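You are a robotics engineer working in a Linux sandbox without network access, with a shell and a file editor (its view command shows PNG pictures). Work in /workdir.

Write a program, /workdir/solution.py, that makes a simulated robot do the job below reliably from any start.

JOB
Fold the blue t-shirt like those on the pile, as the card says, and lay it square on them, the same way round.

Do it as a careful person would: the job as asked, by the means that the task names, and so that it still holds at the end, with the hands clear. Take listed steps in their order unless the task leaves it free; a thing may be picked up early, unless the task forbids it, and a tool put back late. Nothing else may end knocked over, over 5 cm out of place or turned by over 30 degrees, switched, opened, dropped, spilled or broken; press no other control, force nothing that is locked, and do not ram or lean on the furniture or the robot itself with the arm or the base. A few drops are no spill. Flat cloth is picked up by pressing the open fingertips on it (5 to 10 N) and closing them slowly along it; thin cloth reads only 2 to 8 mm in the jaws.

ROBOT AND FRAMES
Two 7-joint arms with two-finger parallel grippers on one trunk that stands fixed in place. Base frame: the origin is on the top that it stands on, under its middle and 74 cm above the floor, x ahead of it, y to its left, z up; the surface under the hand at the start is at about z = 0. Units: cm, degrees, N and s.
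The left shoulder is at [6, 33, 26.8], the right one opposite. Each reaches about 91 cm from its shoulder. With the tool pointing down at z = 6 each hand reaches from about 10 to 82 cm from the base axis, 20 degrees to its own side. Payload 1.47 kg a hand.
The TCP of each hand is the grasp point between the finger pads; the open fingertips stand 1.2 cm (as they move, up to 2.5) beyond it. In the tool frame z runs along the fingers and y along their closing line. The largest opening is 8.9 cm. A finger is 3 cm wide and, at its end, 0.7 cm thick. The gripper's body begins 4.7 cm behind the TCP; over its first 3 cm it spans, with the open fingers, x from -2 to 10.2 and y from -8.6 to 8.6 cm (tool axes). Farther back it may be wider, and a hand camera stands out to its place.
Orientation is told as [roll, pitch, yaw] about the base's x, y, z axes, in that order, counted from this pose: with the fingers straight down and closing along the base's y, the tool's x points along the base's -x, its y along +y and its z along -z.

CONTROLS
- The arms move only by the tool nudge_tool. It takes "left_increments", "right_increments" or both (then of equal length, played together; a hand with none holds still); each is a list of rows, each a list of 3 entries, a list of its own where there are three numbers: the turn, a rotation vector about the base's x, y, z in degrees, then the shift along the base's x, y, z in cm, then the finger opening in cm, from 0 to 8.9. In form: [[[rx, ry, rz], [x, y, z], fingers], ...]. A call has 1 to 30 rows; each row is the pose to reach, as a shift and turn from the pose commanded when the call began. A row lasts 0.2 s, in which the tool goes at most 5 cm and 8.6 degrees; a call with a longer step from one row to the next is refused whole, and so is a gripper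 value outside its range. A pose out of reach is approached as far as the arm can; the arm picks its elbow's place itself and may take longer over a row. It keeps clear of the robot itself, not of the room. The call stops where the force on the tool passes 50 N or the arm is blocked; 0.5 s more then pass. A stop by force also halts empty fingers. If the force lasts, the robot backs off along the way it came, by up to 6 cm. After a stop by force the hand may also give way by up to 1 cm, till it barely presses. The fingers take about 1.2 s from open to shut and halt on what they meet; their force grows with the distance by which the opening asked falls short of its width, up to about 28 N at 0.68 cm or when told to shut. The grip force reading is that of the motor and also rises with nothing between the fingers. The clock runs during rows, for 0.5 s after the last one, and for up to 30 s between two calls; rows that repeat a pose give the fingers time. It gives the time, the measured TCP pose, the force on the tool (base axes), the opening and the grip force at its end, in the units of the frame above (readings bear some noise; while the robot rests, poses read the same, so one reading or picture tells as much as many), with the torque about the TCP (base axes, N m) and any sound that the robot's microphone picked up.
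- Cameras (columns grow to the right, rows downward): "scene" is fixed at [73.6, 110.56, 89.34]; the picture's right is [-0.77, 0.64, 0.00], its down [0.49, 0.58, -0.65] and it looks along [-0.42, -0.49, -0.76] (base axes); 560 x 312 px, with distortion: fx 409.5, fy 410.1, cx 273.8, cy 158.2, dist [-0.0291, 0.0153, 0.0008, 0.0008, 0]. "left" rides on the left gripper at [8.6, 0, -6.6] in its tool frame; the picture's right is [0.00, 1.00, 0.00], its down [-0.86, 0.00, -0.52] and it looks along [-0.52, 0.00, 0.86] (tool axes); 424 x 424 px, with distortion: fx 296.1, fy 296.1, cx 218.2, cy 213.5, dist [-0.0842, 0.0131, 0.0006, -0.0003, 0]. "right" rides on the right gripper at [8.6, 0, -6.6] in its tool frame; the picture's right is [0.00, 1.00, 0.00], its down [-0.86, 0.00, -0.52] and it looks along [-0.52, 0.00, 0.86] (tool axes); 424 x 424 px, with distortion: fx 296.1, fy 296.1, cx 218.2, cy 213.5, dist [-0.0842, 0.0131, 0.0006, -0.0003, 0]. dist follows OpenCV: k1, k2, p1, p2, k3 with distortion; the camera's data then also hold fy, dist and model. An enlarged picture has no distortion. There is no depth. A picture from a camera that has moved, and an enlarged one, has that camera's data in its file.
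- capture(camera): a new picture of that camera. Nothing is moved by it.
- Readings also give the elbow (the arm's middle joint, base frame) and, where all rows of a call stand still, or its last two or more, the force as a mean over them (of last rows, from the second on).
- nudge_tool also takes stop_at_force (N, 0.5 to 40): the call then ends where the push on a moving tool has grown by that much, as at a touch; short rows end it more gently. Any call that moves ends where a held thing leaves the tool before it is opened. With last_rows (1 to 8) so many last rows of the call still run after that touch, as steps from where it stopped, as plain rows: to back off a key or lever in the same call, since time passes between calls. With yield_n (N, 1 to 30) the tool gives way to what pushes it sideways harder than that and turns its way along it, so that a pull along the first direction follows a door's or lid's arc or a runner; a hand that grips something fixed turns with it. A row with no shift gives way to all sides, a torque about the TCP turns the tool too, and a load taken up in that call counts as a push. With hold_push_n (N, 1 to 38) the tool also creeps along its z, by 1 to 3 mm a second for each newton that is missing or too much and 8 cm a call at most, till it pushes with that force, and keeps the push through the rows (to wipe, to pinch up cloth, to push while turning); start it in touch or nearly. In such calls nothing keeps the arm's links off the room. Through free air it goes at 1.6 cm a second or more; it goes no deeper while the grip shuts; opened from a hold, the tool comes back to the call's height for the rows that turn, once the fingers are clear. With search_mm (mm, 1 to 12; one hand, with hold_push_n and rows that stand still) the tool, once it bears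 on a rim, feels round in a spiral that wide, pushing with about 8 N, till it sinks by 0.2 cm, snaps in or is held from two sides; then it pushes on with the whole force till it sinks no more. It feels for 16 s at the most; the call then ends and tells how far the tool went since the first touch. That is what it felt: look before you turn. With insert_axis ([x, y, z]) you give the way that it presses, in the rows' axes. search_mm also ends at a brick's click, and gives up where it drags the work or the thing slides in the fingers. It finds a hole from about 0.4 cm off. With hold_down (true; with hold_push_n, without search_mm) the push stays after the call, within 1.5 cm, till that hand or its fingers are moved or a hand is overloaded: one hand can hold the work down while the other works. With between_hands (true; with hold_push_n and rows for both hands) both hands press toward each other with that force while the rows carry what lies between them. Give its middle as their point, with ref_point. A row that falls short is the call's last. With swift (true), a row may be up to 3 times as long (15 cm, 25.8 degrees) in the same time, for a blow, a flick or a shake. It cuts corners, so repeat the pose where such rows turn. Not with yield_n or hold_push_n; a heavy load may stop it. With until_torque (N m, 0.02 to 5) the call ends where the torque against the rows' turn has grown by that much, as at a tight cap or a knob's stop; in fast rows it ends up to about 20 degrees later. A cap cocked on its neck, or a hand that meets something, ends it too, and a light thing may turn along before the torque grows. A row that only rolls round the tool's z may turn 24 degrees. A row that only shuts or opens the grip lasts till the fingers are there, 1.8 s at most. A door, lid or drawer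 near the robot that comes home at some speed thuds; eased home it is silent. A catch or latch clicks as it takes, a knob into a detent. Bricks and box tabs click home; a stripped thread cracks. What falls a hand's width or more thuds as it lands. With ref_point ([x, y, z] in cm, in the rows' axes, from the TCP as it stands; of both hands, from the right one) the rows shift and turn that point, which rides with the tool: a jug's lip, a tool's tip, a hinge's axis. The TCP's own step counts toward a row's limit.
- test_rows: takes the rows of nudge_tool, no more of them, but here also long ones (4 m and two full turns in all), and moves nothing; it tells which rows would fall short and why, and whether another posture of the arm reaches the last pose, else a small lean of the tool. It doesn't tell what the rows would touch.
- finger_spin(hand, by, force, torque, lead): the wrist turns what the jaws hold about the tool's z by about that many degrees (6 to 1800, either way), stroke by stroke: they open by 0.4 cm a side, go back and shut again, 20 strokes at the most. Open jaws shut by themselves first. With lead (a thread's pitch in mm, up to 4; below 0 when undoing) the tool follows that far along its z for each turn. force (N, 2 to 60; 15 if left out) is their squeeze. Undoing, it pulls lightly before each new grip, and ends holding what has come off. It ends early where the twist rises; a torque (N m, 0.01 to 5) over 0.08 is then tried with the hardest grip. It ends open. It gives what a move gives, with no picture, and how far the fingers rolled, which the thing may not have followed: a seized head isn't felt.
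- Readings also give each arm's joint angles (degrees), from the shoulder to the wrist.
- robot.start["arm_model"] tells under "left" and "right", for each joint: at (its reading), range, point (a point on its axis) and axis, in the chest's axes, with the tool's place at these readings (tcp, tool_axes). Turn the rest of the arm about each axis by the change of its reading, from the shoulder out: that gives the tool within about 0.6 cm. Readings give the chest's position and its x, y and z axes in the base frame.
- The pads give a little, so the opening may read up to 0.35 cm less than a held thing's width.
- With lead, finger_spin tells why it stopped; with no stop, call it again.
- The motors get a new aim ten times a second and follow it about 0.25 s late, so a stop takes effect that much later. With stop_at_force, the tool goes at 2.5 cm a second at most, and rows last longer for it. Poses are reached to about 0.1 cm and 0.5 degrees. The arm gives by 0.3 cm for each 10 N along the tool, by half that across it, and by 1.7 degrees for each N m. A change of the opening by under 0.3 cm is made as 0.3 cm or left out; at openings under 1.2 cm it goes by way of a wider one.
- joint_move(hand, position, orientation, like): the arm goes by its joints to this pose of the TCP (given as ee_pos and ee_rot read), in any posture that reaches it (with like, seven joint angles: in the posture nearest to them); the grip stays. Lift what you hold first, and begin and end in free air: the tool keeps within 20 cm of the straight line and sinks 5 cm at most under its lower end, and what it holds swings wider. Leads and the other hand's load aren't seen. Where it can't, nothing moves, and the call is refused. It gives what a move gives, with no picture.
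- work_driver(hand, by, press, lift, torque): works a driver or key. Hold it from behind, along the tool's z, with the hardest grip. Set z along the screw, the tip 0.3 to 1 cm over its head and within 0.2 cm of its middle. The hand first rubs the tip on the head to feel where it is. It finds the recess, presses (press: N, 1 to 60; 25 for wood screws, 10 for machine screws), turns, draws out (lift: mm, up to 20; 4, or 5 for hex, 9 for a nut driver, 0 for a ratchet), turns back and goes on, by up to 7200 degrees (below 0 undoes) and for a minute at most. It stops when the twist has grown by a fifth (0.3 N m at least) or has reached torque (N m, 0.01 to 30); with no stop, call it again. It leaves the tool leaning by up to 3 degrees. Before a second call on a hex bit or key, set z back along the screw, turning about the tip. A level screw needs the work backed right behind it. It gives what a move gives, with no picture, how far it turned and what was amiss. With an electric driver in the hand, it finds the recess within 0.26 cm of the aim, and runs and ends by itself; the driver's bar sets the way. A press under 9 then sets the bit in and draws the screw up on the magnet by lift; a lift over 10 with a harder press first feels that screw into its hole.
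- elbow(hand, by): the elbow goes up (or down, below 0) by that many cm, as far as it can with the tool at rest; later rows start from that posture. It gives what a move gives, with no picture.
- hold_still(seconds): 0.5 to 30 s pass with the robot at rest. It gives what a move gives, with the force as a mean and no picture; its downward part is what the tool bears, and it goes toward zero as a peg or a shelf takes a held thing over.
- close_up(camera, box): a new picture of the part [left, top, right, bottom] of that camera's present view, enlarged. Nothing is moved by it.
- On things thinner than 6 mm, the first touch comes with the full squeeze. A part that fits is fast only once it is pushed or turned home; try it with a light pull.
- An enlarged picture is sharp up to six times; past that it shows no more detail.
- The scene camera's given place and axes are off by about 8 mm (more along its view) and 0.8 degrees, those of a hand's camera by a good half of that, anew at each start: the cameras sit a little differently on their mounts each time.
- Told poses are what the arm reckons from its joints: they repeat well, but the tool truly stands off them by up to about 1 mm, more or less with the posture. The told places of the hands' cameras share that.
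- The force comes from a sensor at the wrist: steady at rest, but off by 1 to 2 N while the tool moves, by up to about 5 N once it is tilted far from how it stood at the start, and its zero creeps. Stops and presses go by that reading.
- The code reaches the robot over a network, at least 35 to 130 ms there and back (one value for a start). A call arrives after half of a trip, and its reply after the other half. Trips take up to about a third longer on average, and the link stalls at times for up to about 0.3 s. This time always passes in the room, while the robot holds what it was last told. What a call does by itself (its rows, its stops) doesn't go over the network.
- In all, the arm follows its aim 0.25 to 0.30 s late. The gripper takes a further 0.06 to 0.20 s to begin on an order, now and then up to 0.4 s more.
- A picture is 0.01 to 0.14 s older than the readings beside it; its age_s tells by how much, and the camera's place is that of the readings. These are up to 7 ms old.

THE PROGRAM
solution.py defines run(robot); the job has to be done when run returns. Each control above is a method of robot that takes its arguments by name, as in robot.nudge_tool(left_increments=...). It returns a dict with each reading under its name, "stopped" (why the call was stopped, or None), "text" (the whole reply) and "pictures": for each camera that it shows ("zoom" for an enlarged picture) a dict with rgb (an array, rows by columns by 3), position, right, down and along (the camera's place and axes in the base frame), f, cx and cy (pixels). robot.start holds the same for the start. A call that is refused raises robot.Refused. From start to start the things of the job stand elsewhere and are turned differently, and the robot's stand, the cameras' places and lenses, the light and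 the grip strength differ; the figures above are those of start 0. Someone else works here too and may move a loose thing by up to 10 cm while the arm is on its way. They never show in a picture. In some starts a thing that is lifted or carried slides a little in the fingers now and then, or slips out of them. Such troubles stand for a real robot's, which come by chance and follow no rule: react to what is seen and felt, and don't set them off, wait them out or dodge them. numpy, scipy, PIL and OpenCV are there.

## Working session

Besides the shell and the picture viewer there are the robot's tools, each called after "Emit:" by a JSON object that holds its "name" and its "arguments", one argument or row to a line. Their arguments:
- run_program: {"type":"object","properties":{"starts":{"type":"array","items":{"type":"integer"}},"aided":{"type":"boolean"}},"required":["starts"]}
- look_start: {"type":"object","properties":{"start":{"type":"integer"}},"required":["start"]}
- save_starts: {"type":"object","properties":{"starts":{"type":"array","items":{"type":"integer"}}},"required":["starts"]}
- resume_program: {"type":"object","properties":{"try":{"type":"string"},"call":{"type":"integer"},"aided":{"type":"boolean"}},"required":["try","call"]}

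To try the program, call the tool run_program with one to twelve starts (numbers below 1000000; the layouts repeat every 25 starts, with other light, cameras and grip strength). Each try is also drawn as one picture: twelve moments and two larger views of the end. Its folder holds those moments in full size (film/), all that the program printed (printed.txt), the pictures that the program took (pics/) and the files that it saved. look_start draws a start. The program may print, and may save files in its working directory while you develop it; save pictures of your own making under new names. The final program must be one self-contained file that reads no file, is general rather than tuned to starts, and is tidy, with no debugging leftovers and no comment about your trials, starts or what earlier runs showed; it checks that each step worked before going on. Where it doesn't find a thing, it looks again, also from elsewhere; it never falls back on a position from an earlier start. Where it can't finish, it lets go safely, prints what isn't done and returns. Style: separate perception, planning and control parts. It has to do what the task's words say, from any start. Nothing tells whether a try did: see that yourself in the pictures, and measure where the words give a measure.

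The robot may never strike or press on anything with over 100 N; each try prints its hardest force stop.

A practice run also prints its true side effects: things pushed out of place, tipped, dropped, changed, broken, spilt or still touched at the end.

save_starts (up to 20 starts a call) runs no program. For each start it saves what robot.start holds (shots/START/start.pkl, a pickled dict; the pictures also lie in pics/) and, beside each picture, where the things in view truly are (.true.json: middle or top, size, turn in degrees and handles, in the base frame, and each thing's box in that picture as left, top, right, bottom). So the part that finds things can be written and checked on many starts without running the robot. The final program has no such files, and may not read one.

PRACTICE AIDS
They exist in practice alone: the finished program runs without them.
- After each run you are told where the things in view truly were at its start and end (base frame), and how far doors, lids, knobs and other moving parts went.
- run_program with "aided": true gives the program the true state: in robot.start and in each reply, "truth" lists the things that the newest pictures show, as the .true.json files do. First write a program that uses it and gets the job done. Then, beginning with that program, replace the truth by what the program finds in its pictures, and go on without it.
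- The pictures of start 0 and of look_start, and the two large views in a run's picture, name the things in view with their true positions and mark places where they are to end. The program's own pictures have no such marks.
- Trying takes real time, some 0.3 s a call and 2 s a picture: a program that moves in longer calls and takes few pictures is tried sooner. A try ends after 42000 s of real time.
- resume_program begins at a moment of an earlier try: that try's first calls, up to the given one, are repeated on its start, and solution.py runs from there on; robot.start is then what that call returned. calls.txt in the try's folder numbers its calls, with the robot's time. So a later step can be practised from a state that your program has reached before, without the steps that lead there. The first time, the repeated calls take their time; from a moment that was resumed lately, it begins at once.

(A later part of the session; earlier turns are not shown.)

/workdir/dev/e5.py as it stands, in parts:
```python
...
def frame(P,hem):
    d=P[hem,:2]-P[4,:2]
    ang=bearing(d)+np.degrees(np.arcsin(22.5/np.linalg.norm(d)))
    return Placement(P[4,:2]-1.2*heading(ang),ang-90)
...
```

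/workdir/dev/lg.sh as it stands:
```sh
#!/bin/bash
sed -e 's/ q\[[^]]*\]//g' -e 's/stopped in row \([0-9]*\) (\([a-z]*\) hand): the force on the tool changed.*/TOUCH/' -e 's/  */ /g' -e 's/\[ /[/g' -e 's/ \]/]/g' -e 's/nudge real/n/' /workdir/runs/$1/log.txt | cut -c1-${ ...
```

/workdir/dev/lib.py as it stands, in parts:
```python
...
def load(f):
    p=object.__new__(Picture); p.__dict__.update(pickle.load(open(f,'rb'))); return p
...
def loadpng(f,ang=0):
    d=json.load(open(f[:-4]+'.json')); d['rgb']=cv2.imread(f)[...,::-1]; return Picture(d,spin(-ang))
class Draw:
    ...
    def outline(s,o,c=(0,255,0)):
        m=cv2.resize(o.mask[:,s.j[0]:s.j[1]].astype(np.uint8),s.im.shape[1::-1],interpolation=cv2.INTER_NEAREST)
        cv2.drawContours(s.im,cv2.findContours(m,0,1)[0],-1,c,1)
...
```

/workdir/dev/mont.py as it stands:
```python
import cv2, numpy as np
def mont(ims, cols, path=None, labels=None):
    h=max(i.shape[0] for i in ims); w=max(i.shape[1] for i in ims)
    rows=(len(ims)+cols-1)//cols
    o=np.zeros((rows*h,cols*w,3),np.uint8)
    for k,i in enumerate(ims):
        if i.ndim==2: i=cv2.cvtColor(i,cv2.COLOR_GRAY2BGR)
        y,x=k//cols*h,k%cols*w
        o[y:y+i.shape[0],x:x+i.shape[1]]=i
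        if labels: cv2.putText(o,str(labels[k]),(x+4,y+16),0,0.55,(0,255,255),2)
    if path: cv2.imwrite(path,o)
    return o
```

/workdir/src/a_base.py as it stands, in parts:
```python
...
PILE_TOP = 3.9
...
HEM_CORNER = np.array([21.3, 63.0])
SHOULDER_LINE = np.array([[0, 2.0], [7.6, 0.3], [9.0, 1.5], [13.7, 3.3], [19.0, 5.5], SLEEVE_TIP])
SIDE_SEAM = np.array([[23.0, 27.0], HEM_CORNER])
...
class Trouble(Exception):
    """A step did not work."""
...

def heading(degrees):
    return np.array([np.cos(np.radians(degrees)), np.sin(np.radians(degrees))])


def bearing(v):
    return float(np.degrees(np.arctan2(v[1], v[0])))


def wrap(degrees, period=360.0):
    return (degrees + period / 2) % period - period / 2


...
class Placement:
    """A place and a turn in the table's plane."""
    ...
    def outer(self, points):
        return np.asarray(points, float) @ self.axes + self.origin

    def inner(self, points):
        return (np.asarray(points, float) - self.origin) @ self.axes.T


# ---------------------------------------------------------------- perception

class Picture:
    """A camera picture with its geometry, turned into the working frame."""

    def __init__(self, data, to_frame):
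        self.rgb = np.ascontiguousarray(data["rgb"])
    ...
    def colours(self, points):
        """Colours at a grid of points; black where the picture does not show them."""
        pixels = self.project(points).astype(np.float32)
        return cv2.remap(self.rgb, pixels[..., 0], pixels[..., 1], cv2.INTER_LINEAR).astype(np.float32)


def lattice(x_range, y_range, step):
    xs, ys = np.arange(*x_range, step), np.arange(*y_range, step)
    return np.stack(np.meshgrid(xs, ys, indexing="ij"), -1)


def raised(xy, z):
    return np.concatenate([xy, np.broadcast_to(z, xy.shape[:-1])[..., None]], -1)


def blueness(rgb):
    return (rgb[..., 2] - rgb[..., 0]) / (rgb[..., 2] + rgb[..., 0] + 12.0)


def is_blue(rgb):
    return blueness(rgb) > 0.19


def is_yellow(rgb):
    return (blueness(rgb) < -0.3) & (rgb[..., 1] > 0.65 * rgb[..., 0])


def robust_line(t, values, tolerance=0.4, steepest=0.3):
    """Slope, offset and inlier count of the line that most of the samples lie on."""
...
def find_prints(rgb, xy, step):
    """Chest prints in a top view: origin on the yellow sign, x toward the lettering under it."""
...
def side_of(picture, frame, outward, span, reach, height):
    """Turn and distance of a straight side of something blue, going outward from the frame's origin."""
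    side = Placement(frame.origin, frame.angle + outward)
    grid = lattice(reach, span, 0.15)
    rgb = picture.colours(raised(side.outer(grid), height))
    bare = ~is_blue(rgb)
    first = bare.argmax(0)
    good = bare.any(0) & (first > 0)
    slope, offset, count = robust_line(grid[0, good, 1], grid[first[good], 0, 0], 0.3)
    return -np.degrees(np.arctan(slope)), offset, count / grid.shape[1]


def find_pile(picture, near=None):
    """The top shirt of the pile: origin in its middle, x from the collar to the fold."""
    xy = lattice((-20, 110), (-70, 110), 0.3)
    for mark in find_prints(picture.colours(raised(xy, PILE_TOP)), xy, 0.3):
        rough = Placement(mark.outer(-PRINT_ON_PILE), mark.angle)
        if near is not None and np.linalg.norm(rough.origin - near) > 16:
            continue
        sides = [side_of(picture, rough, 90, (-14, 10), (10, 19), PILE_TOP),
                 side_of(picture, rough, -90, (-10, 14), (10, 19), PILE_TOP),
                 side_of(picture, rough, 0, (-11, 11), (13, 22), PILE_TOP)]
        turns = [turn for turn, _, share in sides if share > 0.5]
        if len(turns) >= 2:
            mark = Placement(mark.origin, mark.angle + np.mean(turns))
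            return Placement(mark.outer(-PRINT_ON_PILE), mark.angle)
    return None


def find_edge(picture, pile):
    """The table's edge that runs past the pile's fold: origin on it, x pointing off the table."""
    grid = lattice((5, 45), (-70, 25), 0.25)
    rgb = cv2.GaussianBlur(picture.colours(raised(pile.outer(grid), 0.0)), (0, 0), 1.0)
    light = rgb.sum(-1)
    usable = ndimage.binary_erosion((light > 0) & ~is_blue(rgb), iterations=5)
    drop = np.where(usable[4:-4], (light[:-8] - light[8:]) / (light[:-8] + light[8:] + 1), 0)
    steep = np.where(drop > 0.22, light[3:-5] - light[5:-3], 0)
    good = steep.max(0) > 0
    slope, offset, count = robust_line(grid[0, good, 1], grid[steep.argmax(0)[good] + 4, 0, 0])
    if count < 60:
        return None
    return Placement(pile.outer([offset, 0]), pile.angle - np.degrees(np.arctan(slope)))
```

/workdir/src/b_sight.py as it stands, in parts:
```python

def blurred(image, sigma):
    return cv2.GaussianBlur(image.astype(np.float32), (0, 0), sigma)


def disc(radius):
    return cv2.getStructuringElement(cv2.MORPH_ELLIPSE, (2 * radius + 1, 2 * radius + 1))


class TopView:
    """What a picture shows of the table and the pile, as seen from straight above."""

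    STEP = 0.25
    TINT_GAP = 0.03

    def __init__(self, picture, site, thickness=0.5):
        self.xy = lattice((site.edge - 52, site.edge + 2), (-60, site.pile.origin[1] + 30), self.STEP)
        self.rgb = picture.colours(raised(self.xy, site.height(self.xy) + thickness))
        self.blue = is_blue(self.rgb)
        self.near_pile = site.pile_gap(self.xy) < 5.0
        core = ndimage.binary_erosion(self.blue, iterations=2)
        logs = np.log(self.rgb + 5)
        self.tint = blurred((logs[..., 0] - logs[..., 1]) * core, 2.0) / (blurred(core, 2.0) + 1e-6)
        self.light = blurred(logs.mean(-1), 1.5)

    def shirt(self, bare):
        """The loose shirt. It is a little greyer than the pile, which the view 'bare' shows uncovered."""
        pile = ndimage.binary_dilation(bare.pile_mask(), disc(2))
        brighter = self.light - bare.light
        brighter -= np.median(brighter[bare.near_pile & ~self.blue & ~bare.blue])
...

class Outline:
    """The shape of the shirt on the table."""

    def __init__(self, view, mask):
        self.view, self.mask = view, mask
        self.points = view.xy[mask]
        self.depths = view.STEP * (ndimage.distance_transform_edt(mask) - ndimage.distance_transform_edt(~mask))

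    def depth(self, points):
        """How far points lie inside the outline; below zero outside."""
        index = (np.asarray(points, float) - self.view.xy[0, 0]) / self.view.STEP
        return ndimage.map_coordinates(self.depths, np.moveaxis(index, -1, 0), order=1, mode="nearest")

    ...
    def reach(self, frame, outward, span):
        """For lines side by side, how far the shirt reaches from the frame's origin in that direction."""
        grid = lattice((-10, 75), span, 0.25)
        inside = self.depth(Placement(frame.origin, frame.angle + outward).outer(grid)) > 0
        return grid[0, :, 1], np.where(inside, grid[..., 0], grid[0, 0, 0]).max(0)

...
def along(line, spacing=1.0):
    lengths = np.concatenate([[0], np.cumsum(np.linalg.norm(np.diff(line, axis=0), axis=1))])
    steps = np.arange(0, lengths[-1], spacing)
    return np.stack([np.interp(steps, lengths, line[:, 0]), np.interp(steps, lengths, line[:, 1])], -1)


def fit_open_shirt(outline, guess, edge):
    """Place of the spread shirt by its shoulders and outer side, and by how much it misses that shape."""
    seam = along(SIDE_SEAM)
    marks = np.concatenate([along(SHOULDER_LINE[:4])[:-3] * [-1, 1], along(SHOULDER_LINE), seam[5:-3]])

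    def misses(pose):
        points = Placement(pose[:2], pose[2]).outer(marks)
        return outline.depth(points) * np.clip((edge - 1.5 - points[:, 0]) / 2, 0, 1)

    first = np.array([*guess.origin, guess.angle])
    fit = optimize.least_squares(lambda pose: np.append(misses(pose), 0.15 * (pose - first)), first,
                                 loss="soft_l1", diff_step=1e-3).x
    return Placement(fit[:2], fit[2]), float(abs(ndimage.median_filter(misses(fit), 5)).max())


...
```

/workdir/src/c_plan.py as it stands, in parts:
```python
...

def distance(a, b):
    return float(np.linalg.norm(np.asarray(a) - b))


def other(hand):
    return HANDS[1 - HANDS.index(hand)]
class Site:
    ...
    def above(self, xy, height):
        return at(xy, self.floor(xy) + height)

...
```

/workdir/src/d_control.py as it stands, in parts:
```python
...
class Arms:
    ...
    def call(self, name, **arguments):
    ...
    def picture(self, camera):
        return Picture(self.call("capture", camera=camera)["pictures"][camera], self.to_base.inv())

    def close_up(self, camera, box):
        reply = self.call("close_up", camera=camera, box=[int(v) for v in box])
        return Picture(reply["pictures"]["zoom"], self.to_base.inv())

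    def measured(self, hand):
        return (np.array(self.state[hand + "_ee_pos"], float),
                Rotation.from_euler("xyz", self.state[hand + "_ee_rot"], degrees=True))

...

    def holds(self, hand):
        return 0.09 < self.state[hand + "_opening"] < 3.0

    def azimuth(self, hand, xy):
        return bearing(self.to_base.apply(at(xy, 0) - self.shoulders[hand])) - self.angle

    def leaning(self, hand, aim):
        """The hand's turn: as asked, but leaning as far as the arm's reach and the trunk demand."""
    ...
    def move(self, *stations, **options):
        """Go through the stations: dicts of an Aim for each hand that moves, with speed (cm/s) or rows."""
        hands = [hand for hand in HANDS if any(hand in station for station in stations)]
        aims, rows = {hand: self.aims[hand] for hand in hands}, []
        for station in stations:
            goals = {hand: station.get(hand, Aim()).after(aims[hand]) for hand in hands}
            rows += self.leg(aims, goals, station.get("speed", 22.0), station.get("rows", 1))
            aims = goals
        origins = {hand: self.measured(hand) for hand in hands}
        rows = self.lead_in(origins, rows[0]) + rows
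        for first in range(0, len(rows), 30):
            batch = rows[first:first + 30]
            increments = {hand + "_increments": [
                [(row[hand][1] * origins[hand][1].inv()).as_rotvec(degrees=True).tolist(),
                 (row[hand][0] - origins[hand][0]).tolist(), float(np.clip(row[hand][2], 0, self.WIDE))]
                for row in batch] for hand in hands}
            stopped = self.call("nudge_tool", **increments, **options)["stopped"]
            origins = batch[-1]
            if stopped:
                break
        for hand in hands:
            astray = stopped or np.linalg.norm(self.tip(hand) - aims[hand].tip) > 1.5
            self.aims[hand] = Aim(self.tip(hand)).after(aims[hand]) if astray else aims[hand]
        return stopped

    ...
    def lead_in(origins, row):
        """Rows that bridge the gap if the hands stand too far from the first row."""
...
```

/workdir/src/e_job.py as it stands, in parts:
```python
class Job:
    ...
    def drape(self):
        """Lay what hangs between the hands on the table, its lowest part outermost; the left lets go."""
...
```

View /workdir/v/a.png

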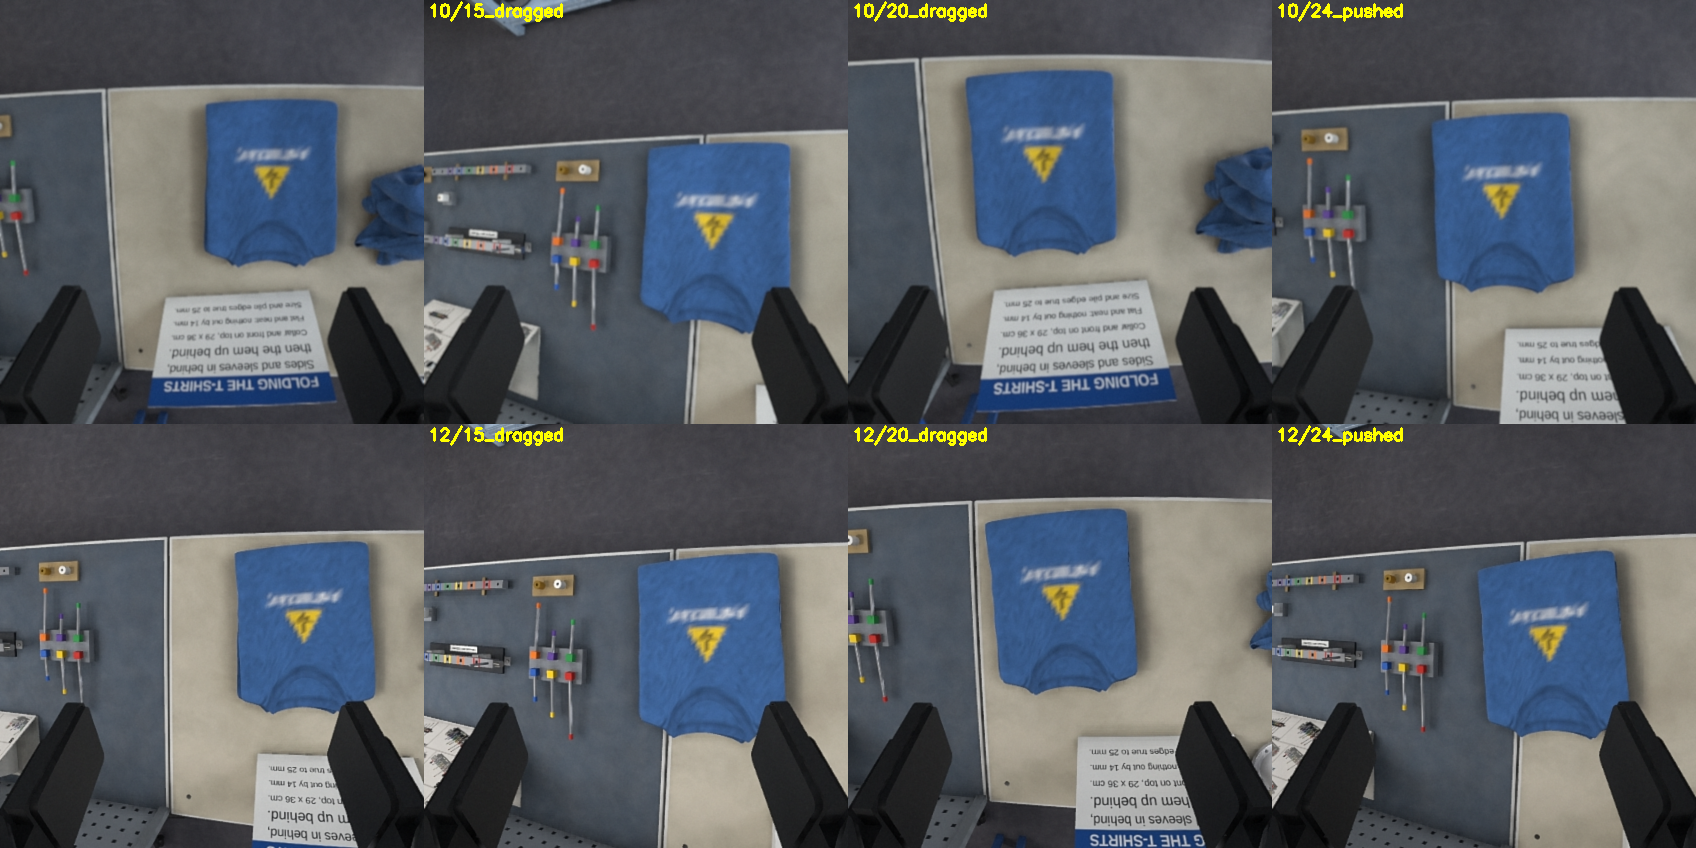

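```bash
cd /workdir && cp -r src src_v2 && dev/lg.sh 013_start122 230 | sed -n '/take_tail/,/fold_outer/p' | grep -v "^>> pinch" | tail -26; dev/lg.sh 012_start19 230 | grep -E "pack|towed|hang|o0\.[3-9]|o1\." | head -20; dev/lg.sh 010_start19 200 | head -40
```

```text
#26 n 108 t=59.6 | l [35.8 77.7 56.1] F[0.9 1.3 -0.4] o0.41 | r [35.7 14.2 56.1] F[0.1 2.3 -0.4] o0.29 TOUCH
 = spread 63.5
>> drape ()
#27 n 152 t=63.8 | l [7.8 75.8 9.9] F[-0.1 -0.6 -0.2] o0.35 | r [9.7 14.2 8.] F[-0. 1. -0.4] o0.29 
#28 n 79 t=65.4 | l [7.7 75.6 21.9] F[0. -0.3 -0.3] o2.49 
 = drape l:[7.8 75.7] r:[9.8 14.2]
#29 n 119 t=68.4 | l [19.8 43.1 58.] F[0.8 1.4 -0.5] o8.87 
#30 pic left TRUTH [36.8 28.9 0.5] [37.5 68.8 4.1] [10.7 80.3 6.4] [10. 15.3 8.1] [12.6 52.1 2.1] open 0.51 top 10.2 
 = next_grip (hem <[37. 27.5] -51.3 117>)
#31 n 134 t=72.2 | l [36. 28.8 2.2] F[-0.1 -0.1 0.] o3.92 
#32 n 71 t=74.0 | l [35.8 28.9 0.3] F[-0.2 -0.1 1.7] o3.97 TOUCH
#33 n 84 t=75.8 | l [35.8 29. 0.3] F[-0.2 0.5 3.6] o0.32 
>> spread (l:58 r:70)
#34 n 248 t=81.5 | l [35.7 64. 57.9] F[0.8 2.6 -0.1] o0.32 | r [35.8 27.9 70.] F[0.1 0.9 -0.7] o0.29 
#35 pic scene TRUTH [35.7 64.6 58.] [35.7 71.5 14.7] [26.6 26.8 2.] [35.3 28.5 68.7] [35.9 36.6 30.7] open 0.12 top 70.4 
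#36 n 141 t=86.5 | l [35.8 73.6 58.] F[1. 1.3 0.3] o0.32 | r [35.8 18.4 70.] F[0.2 2.5 -1.2] o0.29 TOUCH
 = spread 56.5
 = take_by_side 56.5
>> lay_out (56.5)
#37 n 188 t=93.1 | l [14.6 73.2 12.9] F[0.6 -1.3 -0.1] o0.32 | r [13.5 20.6 25.1] F[0.6 1.3 -0.8] o0.29 
#38 n 53 t=94.7 | l [0.8 73.2 12.9] F[0.2 -1.2 -0.2] o0.32 | r [-0.8 20.6 25.] F[0.3 1. -0.6] o0.29 
#39 pic scene TRUTH [0.8 73.8 12.7] [39.9 77.9 0.6] [44. 30.4 -15.7] [-1.4 21. 23.6] [25.3 16.8 0.2] open 0.73 top 25.9 PILE [19.5 72.] 9.0
 = fit_open_shirt (<[22. 10.3] -1.1 > 1.1)
#40 n 126 t=98.0 | l [6.4 68. 5.6] F[-0.3 -0.1 0.6] o0.32 | r [21.4 21.8 2.4] F[-0.1 0.2 0.3] o0.29 
#41 n 55 t=100.6 | l [9.4 68.2 17.6] F[0.3 -0.1 -0.2] o2.52 | r [24.4 21.9 14.5] F[0.4 0.3 0.] o2.49 
>> fold_outer_side ()
#4 n 228 t=148.4 | l [5.1 14.2 0.6] F[0.6 0. 3.7] o0.48 | r [29. 15.5 0.5] F[-0.2 0.2 5.5] o0.44 
#5 n 138 t=152.4 | l [7.3 1.6 16.8] F[0.4 0. -0.8] o0.23 | r [32.4 3.7 16.9] F[-0.2 -0.2 0.5] o0.39 
#7 n 58 t=154.1 | l [6.2 13.7 17.] F[0.8 -0.2 -0.6] o0.23 | r [31.4 16.2 17.] F[0.4 -0.6 1.2] o0.37 
#9 n 90 t=156.7 | l [3.6 30.9 17.5] F[0.4 0. -0.4] o0.23 | r [28.4 34.4 17.5] F[-0.6 -0.3 -0.4] o0.37 
#11 n 64 t=158.5 | l [1.1 46.1 18.5] F[0.5 -0.2 -0.8] o0.23 | r [26. 49.9 18.5] F[-0.6 0.3 -0.2] o0.32 
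#13 n 80 t=160.9 | l [-0.2 54.5 2.] F[1.5 0.1 0.1] o0.23 | r [24.7 58.4 2.2] F[-0.8 -0.4 1.9] o0.32 
TRUTH pack [5.1 54.8 0.2] [19.7 53.8 1.4] [21.8 48.5 0.5] [7.5 49.5 1.1] [12.4 60.8 0.2] open 0.29 top 5.1 {}
TRUTH towed [5. 28.8 0.2] [19.5 30.8 1.5] [22.5 26. 0.5] [8.4 24.1 1.1] [11. 36.1 0.2] open 0.29 top 5.0 {}
#29 n 131 t=197.0 | l [23.1 34.9 1.] F[-3.7 -1.4 7.1] o0.76 | r [1.2 26.1 1.6] F[4.3 2.5 7.] o0.71 
#31 n 204 t=202.5 | l [26.7 61.9 36.7] F[0.4 -5.2 -0.5] o0.64 | r [29.1 37.8 36.6] F[-0.9 5.9 -0.7] o0.69 
TRUTH hang [26. 38.7 29.2] [26.8 32.6 0.2] [22.9 61.8 19.8] [30.8 42.3 31.3] [22.8 51.3 35.5] open 0.12 top 38.8 {}
#33 n 113 t=206.1 | l [26.8 88.4 31.1] F[0.2 -4.2 0.3] o0.64 | r [29.8 64.2 30.9] F[-0.6 4.4 0.2] o0.69 
#35 n 120 t=209.7 | l [4.8 87.6 13.] F[0.4 -4. -0.2] o0.64 | r [8.1 63.5 13.1] F[-0.2 4.5 2.2] o0.64 
#38 n 48 t=211.4 | l [2. 87.2 5.7] F[0.4 -4. 0.4] o0.64 | r [5. 63.3 5.7] F[-0.3 3.7 2.] o0.64 
#49 n 195 t=234.2 | l [13.4 89.6 4.8] F[-0.6 -0.8 4.] o0.37 
read # notes
- sim ~10x s /workdir/runs/010_start19 Sun Jan 3 09:34:12 2027
#1 n 24 t=73.9 | l [-0.8 65.8 20.1] F[-0.1 -0.4 -0.6] o0.44 | r [19.4 45.8 30.3] F[-0.1 -0.2 -0.4] o0.44 
#2 n 65 t=80.3 | l [42.5 70. 26.1] F[0.4 -1.8 0.4] o0.44 | r [42.5 19. 37.] F[-0.2 1.8 -1.1] o0.39 
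#3 n 13 t=81.5 | l [42.6 70.5 25.8] F[-0.1 -1.8 -0.3] o0.44 TOUCH
#4 capture scene
TRUTH hang [42.4 71.9 26.3] [43.2 69.6 -16.2] [43.8 29.8 -30.6] [42.7 19.5 36.8] [43.6 13.6 1.6] open 0.11 top 37.7 {}
#5 n 55 t=86.6 | l [-5.1 69.8 8.1] F[0.6 -1.1 0.3] o0.44 | r [-6.1 19. 21.] F[0.6 1.7 -0.9] o0.39 
#6 capture scene
#7 capture left
#8 capture right
TRUTH drag [-5.1 71.3 8.4] [30.8 73.3 0.6] [38.6 25.8 -12.9] [-6. 19.3 20.9] [16.4 10.2 0.2] open 0.73 top 21.9 {}
frame [16.6 9.] 7.472731694247074
#9 n 31 t=89.4 | l [1.3 71.1 3.2] F[-9. -5.5 25.6] o0.44 | r [20.9 22.6 2.5] F[-0.3 1. 0.1] o0.39 
#10 n 13 t=90.8 | l [1.7 70. 12.7] F[0.2 -0.1 -0.6] o3.52 | r [20.8 22.6 14.5] F[-0.4 0.2 0.4] o3.47 
#11 n 3 t=95.2 | l [15.5 42.1 58.1] F[-0.2 -0.1 -0.2] o8.83 | r [55.2 -3.9 35.] F[0.4 -0.4 0.] o8.88 
#12 capture left
#13 close_up left
#14 close_up left
TRUTH flap1 [0.7 71.2 4.5] [31.3 73.7 0.2] [38.6 25.8 -13.1] [22. 23.1 1.9] [16.4 10.3 0.2] open 0.64 top 6.1 {}
frame [16.6 9.1] 6.986321409169392
#15 n 2 t=99.3 | r [33.6 26.6 2.2] F[-0.2 -0.1 0.] o4.97 
#16 n 10 t=101.2 | r [33.5 26.8 0.1] F[0.1 -0.4 1.2] o4.99 TOUCH
#17 n 31 t=103.9 | r [33.6 26.9 0.3] F[-0.1 -0.5 6.] o0.37 
#18 n 24 t=106.1 | r [15.4 26.5 4.7] F[0.1 0. 0.1] o0.37 
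#19 n 13 t=108.2 | r [15.3 26.6 17.] F[0.1 -0.1 0.2] o3.45 
#20 n 2 t=111.6 | l [15.5 42. 58.] F[-0.1 0.4 0.] o8.83 | r [55.3 -3.9 35.] F[-0.1 0.1 -0.4] o8.88 
#21 capture left
#22 close_up left
#23 close_up left
TRUTH pre [0.8 70.3 4.1] [33.3 69. 0.2] [31.8 28.9 2.4] [18. 24.4 2.3] [17.7 11.3 0.2] open 0.5 top 6.5 {}
#24 n 6 t=115.7 | l [32.1 67.6 2.1] F[0.1 -0.2 0.] o3.52 | r [32.5 27.7 2.2] F[-0.3 -0. 0.] o3.45 
#25 n 16 t=117.6 | r [32.7 27.8 0.4] F[0.2 0.8 2.7] o3.45 TOUCH
#26 n 19 t=119.5 | l [32. 67.7 0.3] F[-0.3 0.3 1.5] o3.52 TOUCH
#27 n 142 t=125.3 | l [32. 67.7 0.2] F[-0.5 -0.1 3.8] o0.48 | r [32.6 27.9 0.4] F[-0.7 0.6 3.] o0.16 
#28 n 53 t=129.4 | l [17.4 73.5 4.1] F[12.3 -2.5 26.7] o0.39 | r [9.6 21.3 2.9] F[0.4 0.3 -0.2] o0.12 
#29 capture scene
#30 n 14 t=130.9 | l [15.7 73.2 13.8] F[0. -0.4 -0.4] o3.47 | r [9.5 21.4 15.] F[-0.3 -0. -0.4] o3.52 
#31 n 4 t=134.2 | l [15.6 42. 58.] F[0.6 0.4 -1.] o8.88 | r [55.2 -4.1 35.] F[0.1 -0.4 -0.3] o8.83 
#32 capture left
```

```bash
cd /workdir && python - <<'E'
s=open('src/a_base.py').read()
s=s.replace("xy = lattice((-20, 110), (-70, 110), 0.3)\n","xy = lattice((-20, 110), (-70, 110), 0.3) if near is None else near + lattice((-30, 30), (-50, 50), 0.3)\n")
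s=s.replace("""        if near is not None and np.linalg.norm(rough.origin - near) > 16:
            continue
""","")
s=s.replace("""    for mark in find_prints(picture.colours(raised(xy, PILE_TOP)), xy, 0.3):
""","""    for mark in sorted(find_prints(picture.colours(raised(xy, PILE_TOP)), xy, 0.3), key=lambda m: -m.origin[1]):
""")
i=s.index("def find_edge")
s=s[:i]+'''def find_edge(picture, frame, reach, span):
    """The table's edge that lies in the frame's x direction: origin on it, x pointing off the table."""
    grid = lattice(reach, span, 0.25)
    rgb = cv2.GaussianBlur(picture.colours(raised(frame.outer(grid), 0.0)), (0, 0), 1.0)
    light = rgb.sum(-1)
    usable = ndimage.binary_erosion(light > 0, iterations=5)[4:-4] & (blueness(rgb[:-8]) < 0.1)
    drop = np.where(usable, (light[:-8] - light[8:]) / (light[:-8] + light[8:] + 1), 0)
    steep = np.where(drop > 0.15, light[3:-5] - light[5:-3], 0)
    good = steep.max(0) > 0
    slope, offset, count = robust_line(grid[0, good, 1], grid[steep.argmax(0)[good] + 4, 0, 0])
    if count < 60:
        return None
    return Placement(frame.outer([offset, 0]), frame.angle - np.degrees(np.arctan(slope)))
'''
s=s.replace('''    def inner(self, points):
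        return (np.asarray(points, float) - self.origin) @ self.axes.T
''','''    def inner(self, points):
        return (np.asarray(points, float) - self.origin) @ self.axes.T

    def turned(self, degrees):
        return Placement(self.origin, self.angle + degrees)

    def toward(self, goal, share):
        return Placement(self.origin + share * (goal.origin - self.origin),
                         self.angle + share * wrap(goal.angle - self.angle))
''')
s=s.replace("side = Placement(frame.origin, frame.angle + outward)","side = frame.turned(outward)")
s=s.replace('''def heading(degrees):''','''def distance(a, b):
    return float(np.linalg.norm(np.asarray(a) - b))


def heading(degrees):''')
open('src/a_base.py','w').write(s)

s=open('src/b_sight.py').read()
i=s.index("def blurred"); j=s.index("class Outline")
s=s[:i]+'''def disc(radius):
    return cv2.getStructuringElement(cv2.MORPH_ELLIPSE, (2 * radius + 1, 2 * radius + 1))


class TopView:
    """What a picture shows of a stretch of the table, as seen from straight above."""

    STEP = 0.25

    def __init__(self, picture, edge, stretch, height):
        self.xy = lattice((edge - 52, edge + 2), stretch, self.STEP)
        self.rgb = picture.colours(raised(self.xy, height))

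    def cloth(self):
        """The largest blue thing."""
        blue = ndimage.binary_opening(is_blue(self.rgb), disc(1))
        labels, count = ndimage.label(ndimage.binary_closing(blue | is_yellow(self.rgb), disc(2)))
        sizes = np.bincount(labels.ravel())[1:]
        if count == 0 or sizes.max() * self.STEP ** 2 < 100:
            raise Trouble("the shirt is not in view")
        return Outline(self, ndimage.binary_fill_holes(labels == 1 + sizes.argmax()))


'''+s[j:]
s=s.replace('''    def depth(self, points):''','''    def shows_print(self):
        return (is_yellow(self.view.rgb) & self.mask).sum() * self.view.STEP ** 2 > 4

    def depth(self, points):''')
s=s.replace("Placement(frame.origin, frame.angle + outward)","frame.turned(outward)")
s=s.replace('''def fit_open_shirt(outline, guess, edge):
    """Place of the spread shirt by its shoulders and outer side, and by how much it misses that shape."""
    seam = along(SIDE_SEAM)
    marks = np.concatenate([along(SHOULDER_LINE[:4])[:-3] * [-1, 1], along(SHOULDER_LINE), seam[5:-3]])
''','''def find_hem(outline, beyond):
    """The two corners of a straight side as long as the hem that lies along the table, past that x."""
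    corners = [corner for corner in outline.corners() if corner.origin[0] > beyond]
    pairs = [(a, b) for a in corners for b in corners
             if 38.5 < distance(a.origin, b.origin) < 52 and abs(bearing(b.origin - a.origin) - 90) < 25
             and abs(outline.depth(along(np.array([a.origin, b.origin])))).max() < 3.5]
    return min(pairs, key=lambda pair: pair[0].width + pair[1].width, default=None)


def fit_open_shirt(outline, guess, edge):
    """Place of the spread shirt by its shoulders, outer side and hem, and by how much it misses that shape."""
    marks = np.concatenate([along(SHOULDER_LINE[:3])[::-1] * [-1, 1], along(SHOULDER_LINE), along(SIDE_SEAM)[5:],
                            along(np.array([HEM_CORNER, [-5, HEM_CORNER[1]]]))])
''')
open('src/b_sight.py','w').write(s)

s=open('src/d_control.py').read()
old=s[s.index("        rows = self.lead_in(origins, rows[0]) + rows\n"):s.index("        for hand in hands:\n            astray")]
new='''        stopped = None
        while rows and not stopped:
            rows = self.lead_in(origins, rows[0]) + rows
            batch, rows = rows[:30], rows[30:]
            increments = {hand + "_increments": [
                [(row[hand][1] * origins[hand][1].inv()).as_rotvec(degrees=True).tolist(),
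                 (row[hand][0] - origins[hand][0]).tolist(), float(np.clip(row[hand][2], 0, self.WIDE))]
                for row in batch] for hand in hands}
            stopped = self.call("nudge_tool", **increments, **options)["stopped"]
            for hand in hands:
                on_track = distance(self.measured(hand)[0], batch[-1][hand][0]) < 0.8
                origins[hand] = batch[-1][hand][:2] if on_track else self.measured(hand)
'''
s=s.replace(old,new)
s=s.replace('''    def holds(self, hand):
        return 0.09 < self.state[hand + "_opening"] < 3.0
''','''    def holds(self, hand):
        return self.aims[hand].opening == 0 and self.state[hand + "_opening"] > 0.09

    def contorted(self, hand):
        angles = self.state[hand + "_joint angles"]
        return max(abs(angles[2]), abs(angles[4])) > 40
''')
i=s.index("    def close_up"); j=s.index("    def measured")
s=s[:i]+s[j:]
open('src/d_control.py','w').write(s)
E
cat > /tmp/t.py <<'E'
import sys; sys.path[:0]=['/workdir/dev']
from lib import *
import types
for f in sorted(glob.glob('/workdir/runs/013*/top_*drape.npz')):
    z=np.load(f); v=types.SimpleNamespace(rgb=z['rgb'].astype(float),STEP=0.25); h,w=v.rgb.shape[:2]
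    v.xy=lattice((0,h*.25),(0,w*.25),.25)+z['o']; o=Outline(v,z['mask']); edge=z['o'][0]+52
    r=find_hem(o,edge-22)
    print(f[18:],r and [(c.origin,round(c.width)) for c in r],'| hems',z['P'][0,:2],z['P'][1,:2])
for d in sorted(glob.glob('/workdir/runs/01[345]*')):
    p=loadpng(sorted(glob.glob(d+'/pics/*left.png'))[2],0); pile=find_pile(p); e=find_edge(p,pile,(19,45),(-70,25))
    n=find_edge(p,Placement(pile.origin,e.angle+90),(17,60),(-15,30)); F=Placement([0,0],e.angle)
    print(d[-8:],F.inner(e.origin)[0].round(1),round(e.angle,1),n and (F.inner(n.origin)[1].round(1),round(n.angle-e.angle,1)))
E
python /tmp/t.py
```

```text
start101/top_030_drape.npz None | hems [11.2 58.8] [ 8.3 82.3]
start101/top_040_drape.npz None | hems [28.9 21.7] [26.7 41.2]
start101/top_059_drape.npz None | hems [11.3 15.8] [21.5 37.8]
start101/top_069_drape.npz None | hems [ 7.4 28.2] [15.  29.8]
start101/top_088_drape.npz [(array([24.9, 13.8]), 111), (array([35.4, 57.8]), 107)] | hems [35.3 57.6] [25.3 14.7]
start101/top_098_drape.npz None | hems [29.5 66.8] [ 8.3 65.8]
start101/top_117_drape.npz None | hems [19.7 54.4] [10.7 79.2]
start101/top_127_drape.npz None | hems [19.1 28.2] [28.8 40.7]
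start113/top_044_drape.npz [(array([19. , 22.8]), 136), (array([29.3, 62.5]), 106)] | hems [28.7 63.3] [18.9 24.7]
start113/top_054_drape.npz None | hems [19.2 72.6] [ 4.7 67.4]
start113/top_073_drape.npz None | hems [15.5 62.8] [ 2.8 78.7]
start113/top_083_drape.npz None | hems [ 0.4 76.7] [24.1 76. ]
start119/top_030_drape.npz None | hems [11.6 45.8] [ 5.5 72. ]
start119/top_040_drape.npz None | hems [22.1 22.7] [30.1 33.7]
start119/top_059_drape.npz None | hems [17.9 23. ] [4.9 9.1]
start119/top_078_drape.npz None | hems [3.8 3. ] [11.2 18.5]
start122/top_030_drape.npz [(array([37. , 27.5]), 117), (array([39.8, 69.2]), 132)] | hems [36.8 28.9] [37.5 68.8]
start123/top_030_drape.npz None | hems [23.5 45.4] [15.9 62.1]
start101 64.3 -38.6 (np.float64(97.5), 80.4)
start110 42.4 -44.6 (np.float64(91.0), 88.7)
start113 36.4 -44.9 (np.float64(95.1), 89.5)
start119 36.5 -44.9 (np.float64(115.4), 89.6)
start122 41.9 -45.0 (np.float64(106.2), 89.7)
start123 55.8 -0.3 (np.float64(85.7), 89.5)
4_start0 62.2 0.3 (np.float64(108.9), 75.9)
_start10 41.4 -45.2 (np.float64(90.6), 82.9)
_start12 37.1 -44.6 (np.float64(101.2), 86.2)
_start15 52.3 0.3 (np.float64(86.3), 76.2)
4_start6 36.5 -45.3 (np.float64(94.4), 84.4)
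4_start8 41.8 -45.1 (np.float64(98.6), 85.2)
_start10 41.4 -45.2 (np.float64(90.9), 82.8)
_start12 37.0 -44.7 (np.float64(100.9), 85.9)
_start15 52.3 0.3 (np.float64(86.3), 76.2)
```

```bash
cd /workdir && python - <<'E'
s=open('src/a_base.py').read()
i=s.index("def find_edge")
s=s[:i]+'''def find_edge(picture, frame, reach, span):
    """Where the pale table top ends in the frame's x direction: origin on that edge, x pointing off the table."""
    grid = lattice(reach, span, 0.25)
    rgb = picture.colours(raised(frame.outer(grid), 0.0))
    shown = ndimage.binary_erosion(rgb.sum(-1) > 0, iterations=9, border_value=1)
    rgb = cv2.GaussianBlur(rgb, (0, 0), 1.0)
    light = rgb.sum(-1)
    usable = shown[4:-4] & (blueness(rgb[:-8]) < 0.1) & (blueness(rgb[8:]) < 0.25)
    drop = np.where(usable, (light[:-8] - light[8:]) / (light[:-8] + light[8:] + 1), 0) > 0.18
    steep = np.where(drop & (np.cumsum(np.cumsum(drop, 0) > 0, 0) < 10), light[3:-5] - light[5:-3], 0)
    good = steep.max(0) > 0
    slope, offset, count = robust_line(grid[0, good, 1], grid[steep.argmax(0)[good] + 4, 0, 0])
    if count < 50:
        return None
    return Placement(frame.outer([offset, 0]), frame.angle - np.degrees(np.arctan(slope)))
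'''
open('src/a_base.py','w').write(s)
E
cat > /tmp/t.py <<'E'
import sys; sys.path[:0]=['/workdir/dev']
from lib import *
for d in sorted(glob.glob('/workdir/runs/01[345]*')):
    p=load(glob.glob(d+'/snap*start.pkl')[0]) if '013' not in d else loadpng(sorted(glob.glob(d+'/pics/*left.png'))[2],0); pile=find_pile(p); e=find_edge(p,pile,(17,45),(-50,25))
    n=find_edge(p,Placement(pile.origin,e.angle+90),(17,60),(-15,30)); F=Placement([0,0],e.angle)
    print(d[-8:],F.inner(e.origin)[0].round(1),round(e.angle,1),n and (F.inner(n.origin)[1].round(1),round(n.angle-e.angle,1)))
E
python /tmp/t.py
```

```text
start101 42.2 -44.9 None
start110 42.5 -44.5 None
start113 36.3 -44.9 (np.float64(95.2), 89.9)
start119 36.4 -45.0 (np.float64(115.5), 90.4)
start122 41.9 -44.9 (np.float64(106.2), 89.7)
start123 55.8 -0.4 None
4_start0 62.5 -0.0 (np.float64(110.5), 90.2)
_start10 41.3 0.0 (np.float64(91.4), 89.9)
_start12 37.1 -0.0 (np.float64(94.2), 90.0)
_start15 52.5 0.1 (np.float64(95.5), 90.9)
4_start6 36.2 0.1 None
4_start8 41.6 -0.1 (np.float64(100.5), 90.1)
_start10 41.4 0.0 (np.float64(91.5), 90.0)
_start12 37.0 0.1 (np.float64(95.5), 90.0)
_start15 52.4 -0.0 None
```

```bash
cd /workdir && cat > /tmp/t2.py <<'E'
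import sys; sys.path[:0]=['/workdir/dev']
from lib import *
ims=[]
for d in sorted(glob.glob('/workdir/runs/01[345]*')):
    p=load(glob.glob(d+'/snap*start.pkl')[0]) if '013' not in d else loadpng(sorted(glob.glob(d+'/pics/*left.png'))[2],0); pile=find_pile(p); e=find_edge(p,pile,(17,45),(-50,25))
    F=Placement(pile.origin,e.angle+90); g=lattice((10,60),(-15,30),0.25); c=p.colours(raised(F.outer(g),0.))
    ims.append(c[...,::-1].astype(np.uint8)); print(d[-8:],[(int(x.sum()),round(float(blueness(x)),2)) for x in c[8::16,60]])
mont(ims,8,'/workdir/v/a.png')
E
python /tmp/t2.py
```

```text
start101 [(277, 0.35), (267, -0.12), (370, -0.13), (373, -0.12), (401, -0.12), (410, -0.12), (407, -0.12), (0, 0.0), (0, 0.0), (0, 0.0), (0, 0.0), (0, 0.0)]
start110 [(305, 0.37), (303, -0.11), (415, -0.11), (424, -0.11), (458, -0.1), (458, -0.1), (526, -0.05), (0, 0.0), (0, 0.0), (0, 0.0), (0, 0.0), (0, 0.0)]
start113 [(231, 0.39), (235, -0.1), (285, -0.09), (290, -0.09), (376, -0.05), (172, 0.07), (181, 0.1), (0, 0.0), (0, 0.0), (0, 0.0), (0, 0.0), (0, 0.0)]
start119 [(268, 0.42), (266, -0.1), (436, -0.07), (429, -0.06), (422, -0.06), (236, 0.1), (232, 0.1), (231, 0.08), (238, 0.08), (195, 0.1), (279, 0.04), (0, 0.0)]
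start122 [(248, 0.38), (226, -0.09), (361, -0.11), (377, -0.1), (373, -0.1), (411, -0.07), (211, 0.07), (0, 0.0), (0, 0.0), (0, 0.0), (0, 0.0), (0, 0.0)]
start123 [(274, 0.37), (239, -0.08), (341, -0.09), (342, -0.1), (380, -0.09), (375, -0.1), (391, -0.03), (0, 0.0), (0, 0.0), (0, 0.0), (0, 0.0), (0, 0.0)]
4_start0 [(192, 0.42), (218, -0.06), (293, -0.06), (296, -0.07), (312, -0.07), (317, -0.06), (315, -0.07), (170, 0.11), (161, 0.11), (172, 0.1), (167, 0.11), (157, 0.09)]
_start10 [(263, 0.42), (295, -0.08), (395, -0.06), (399, -0.06), (424, -0.06), (425, -0.06), (448, -0.01), (238, 0.11), (234, 0.11), (246, 0.1), (237, 0.11), (205, 0.1)]
_start12 [(286, 0.4), (401, -0.08), (489, -0.07), (492, -0.07), (488, -0.07), (267, 0.05), (263, 0.1), (278, 0.09), (274, 0.1), (275, 0.09), (178, 0.1), (356, 0.02)]
_start15 [(308, 0.38), (404, -0.1), (493, -0.09), (482, -0.09), (507, -0.09), (527, -0.09), (523, -0.09), (287, 0.06), (290, 0.07), (304, 0.07), (310, 0.07), (302, 0.05)]
4_start6 [(289, 0.36), (396, -0.1), (497, -0.09), (506, -0.09), (517, -0.09), (509, -0.09), (503, -0.09), (283, 0.07), (281, 0.08), (289, 0.07), (285, 0.08), (288, 0.08)]
4_start8 [(262, 0.37), (290, -0.12), (382, -0.11), (364, -0.1), (410, -0.11), (420, -0.11), (417, -0.11), (225, 0.06), (226, 0.06), (233, 0.05), (227, 0.06), (220, 0.04)]
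_start10 [(260, 0.42), (291, -0.07), (396, -0.06), (398, -0.07), (425, -0.06), (424, -0.06), (432, -0.02), (242, 0.1), (237, 0.1), (247, 0.1), (238, 0.11), (201, 0.11)]
_start12 [(282, 0.4), (407, -0.08), (489, -0.07), (494, -0.07), (486, -0.08), (254, 0.07), (261, 0.1), (277, 0.1), (273, 0.1), (274, 0.1), (186, 0.09), (275, 0.03)]
_start15 [(307, 0.38), (411, -0.1), (495, -0.1), (483, -0.09), (512, -0.09), (523, -0.09), (520, -0.09), (286, 0.05), (286, 0.07), (301, 0.07), (306, 0.07), (302, 0.06)]
```

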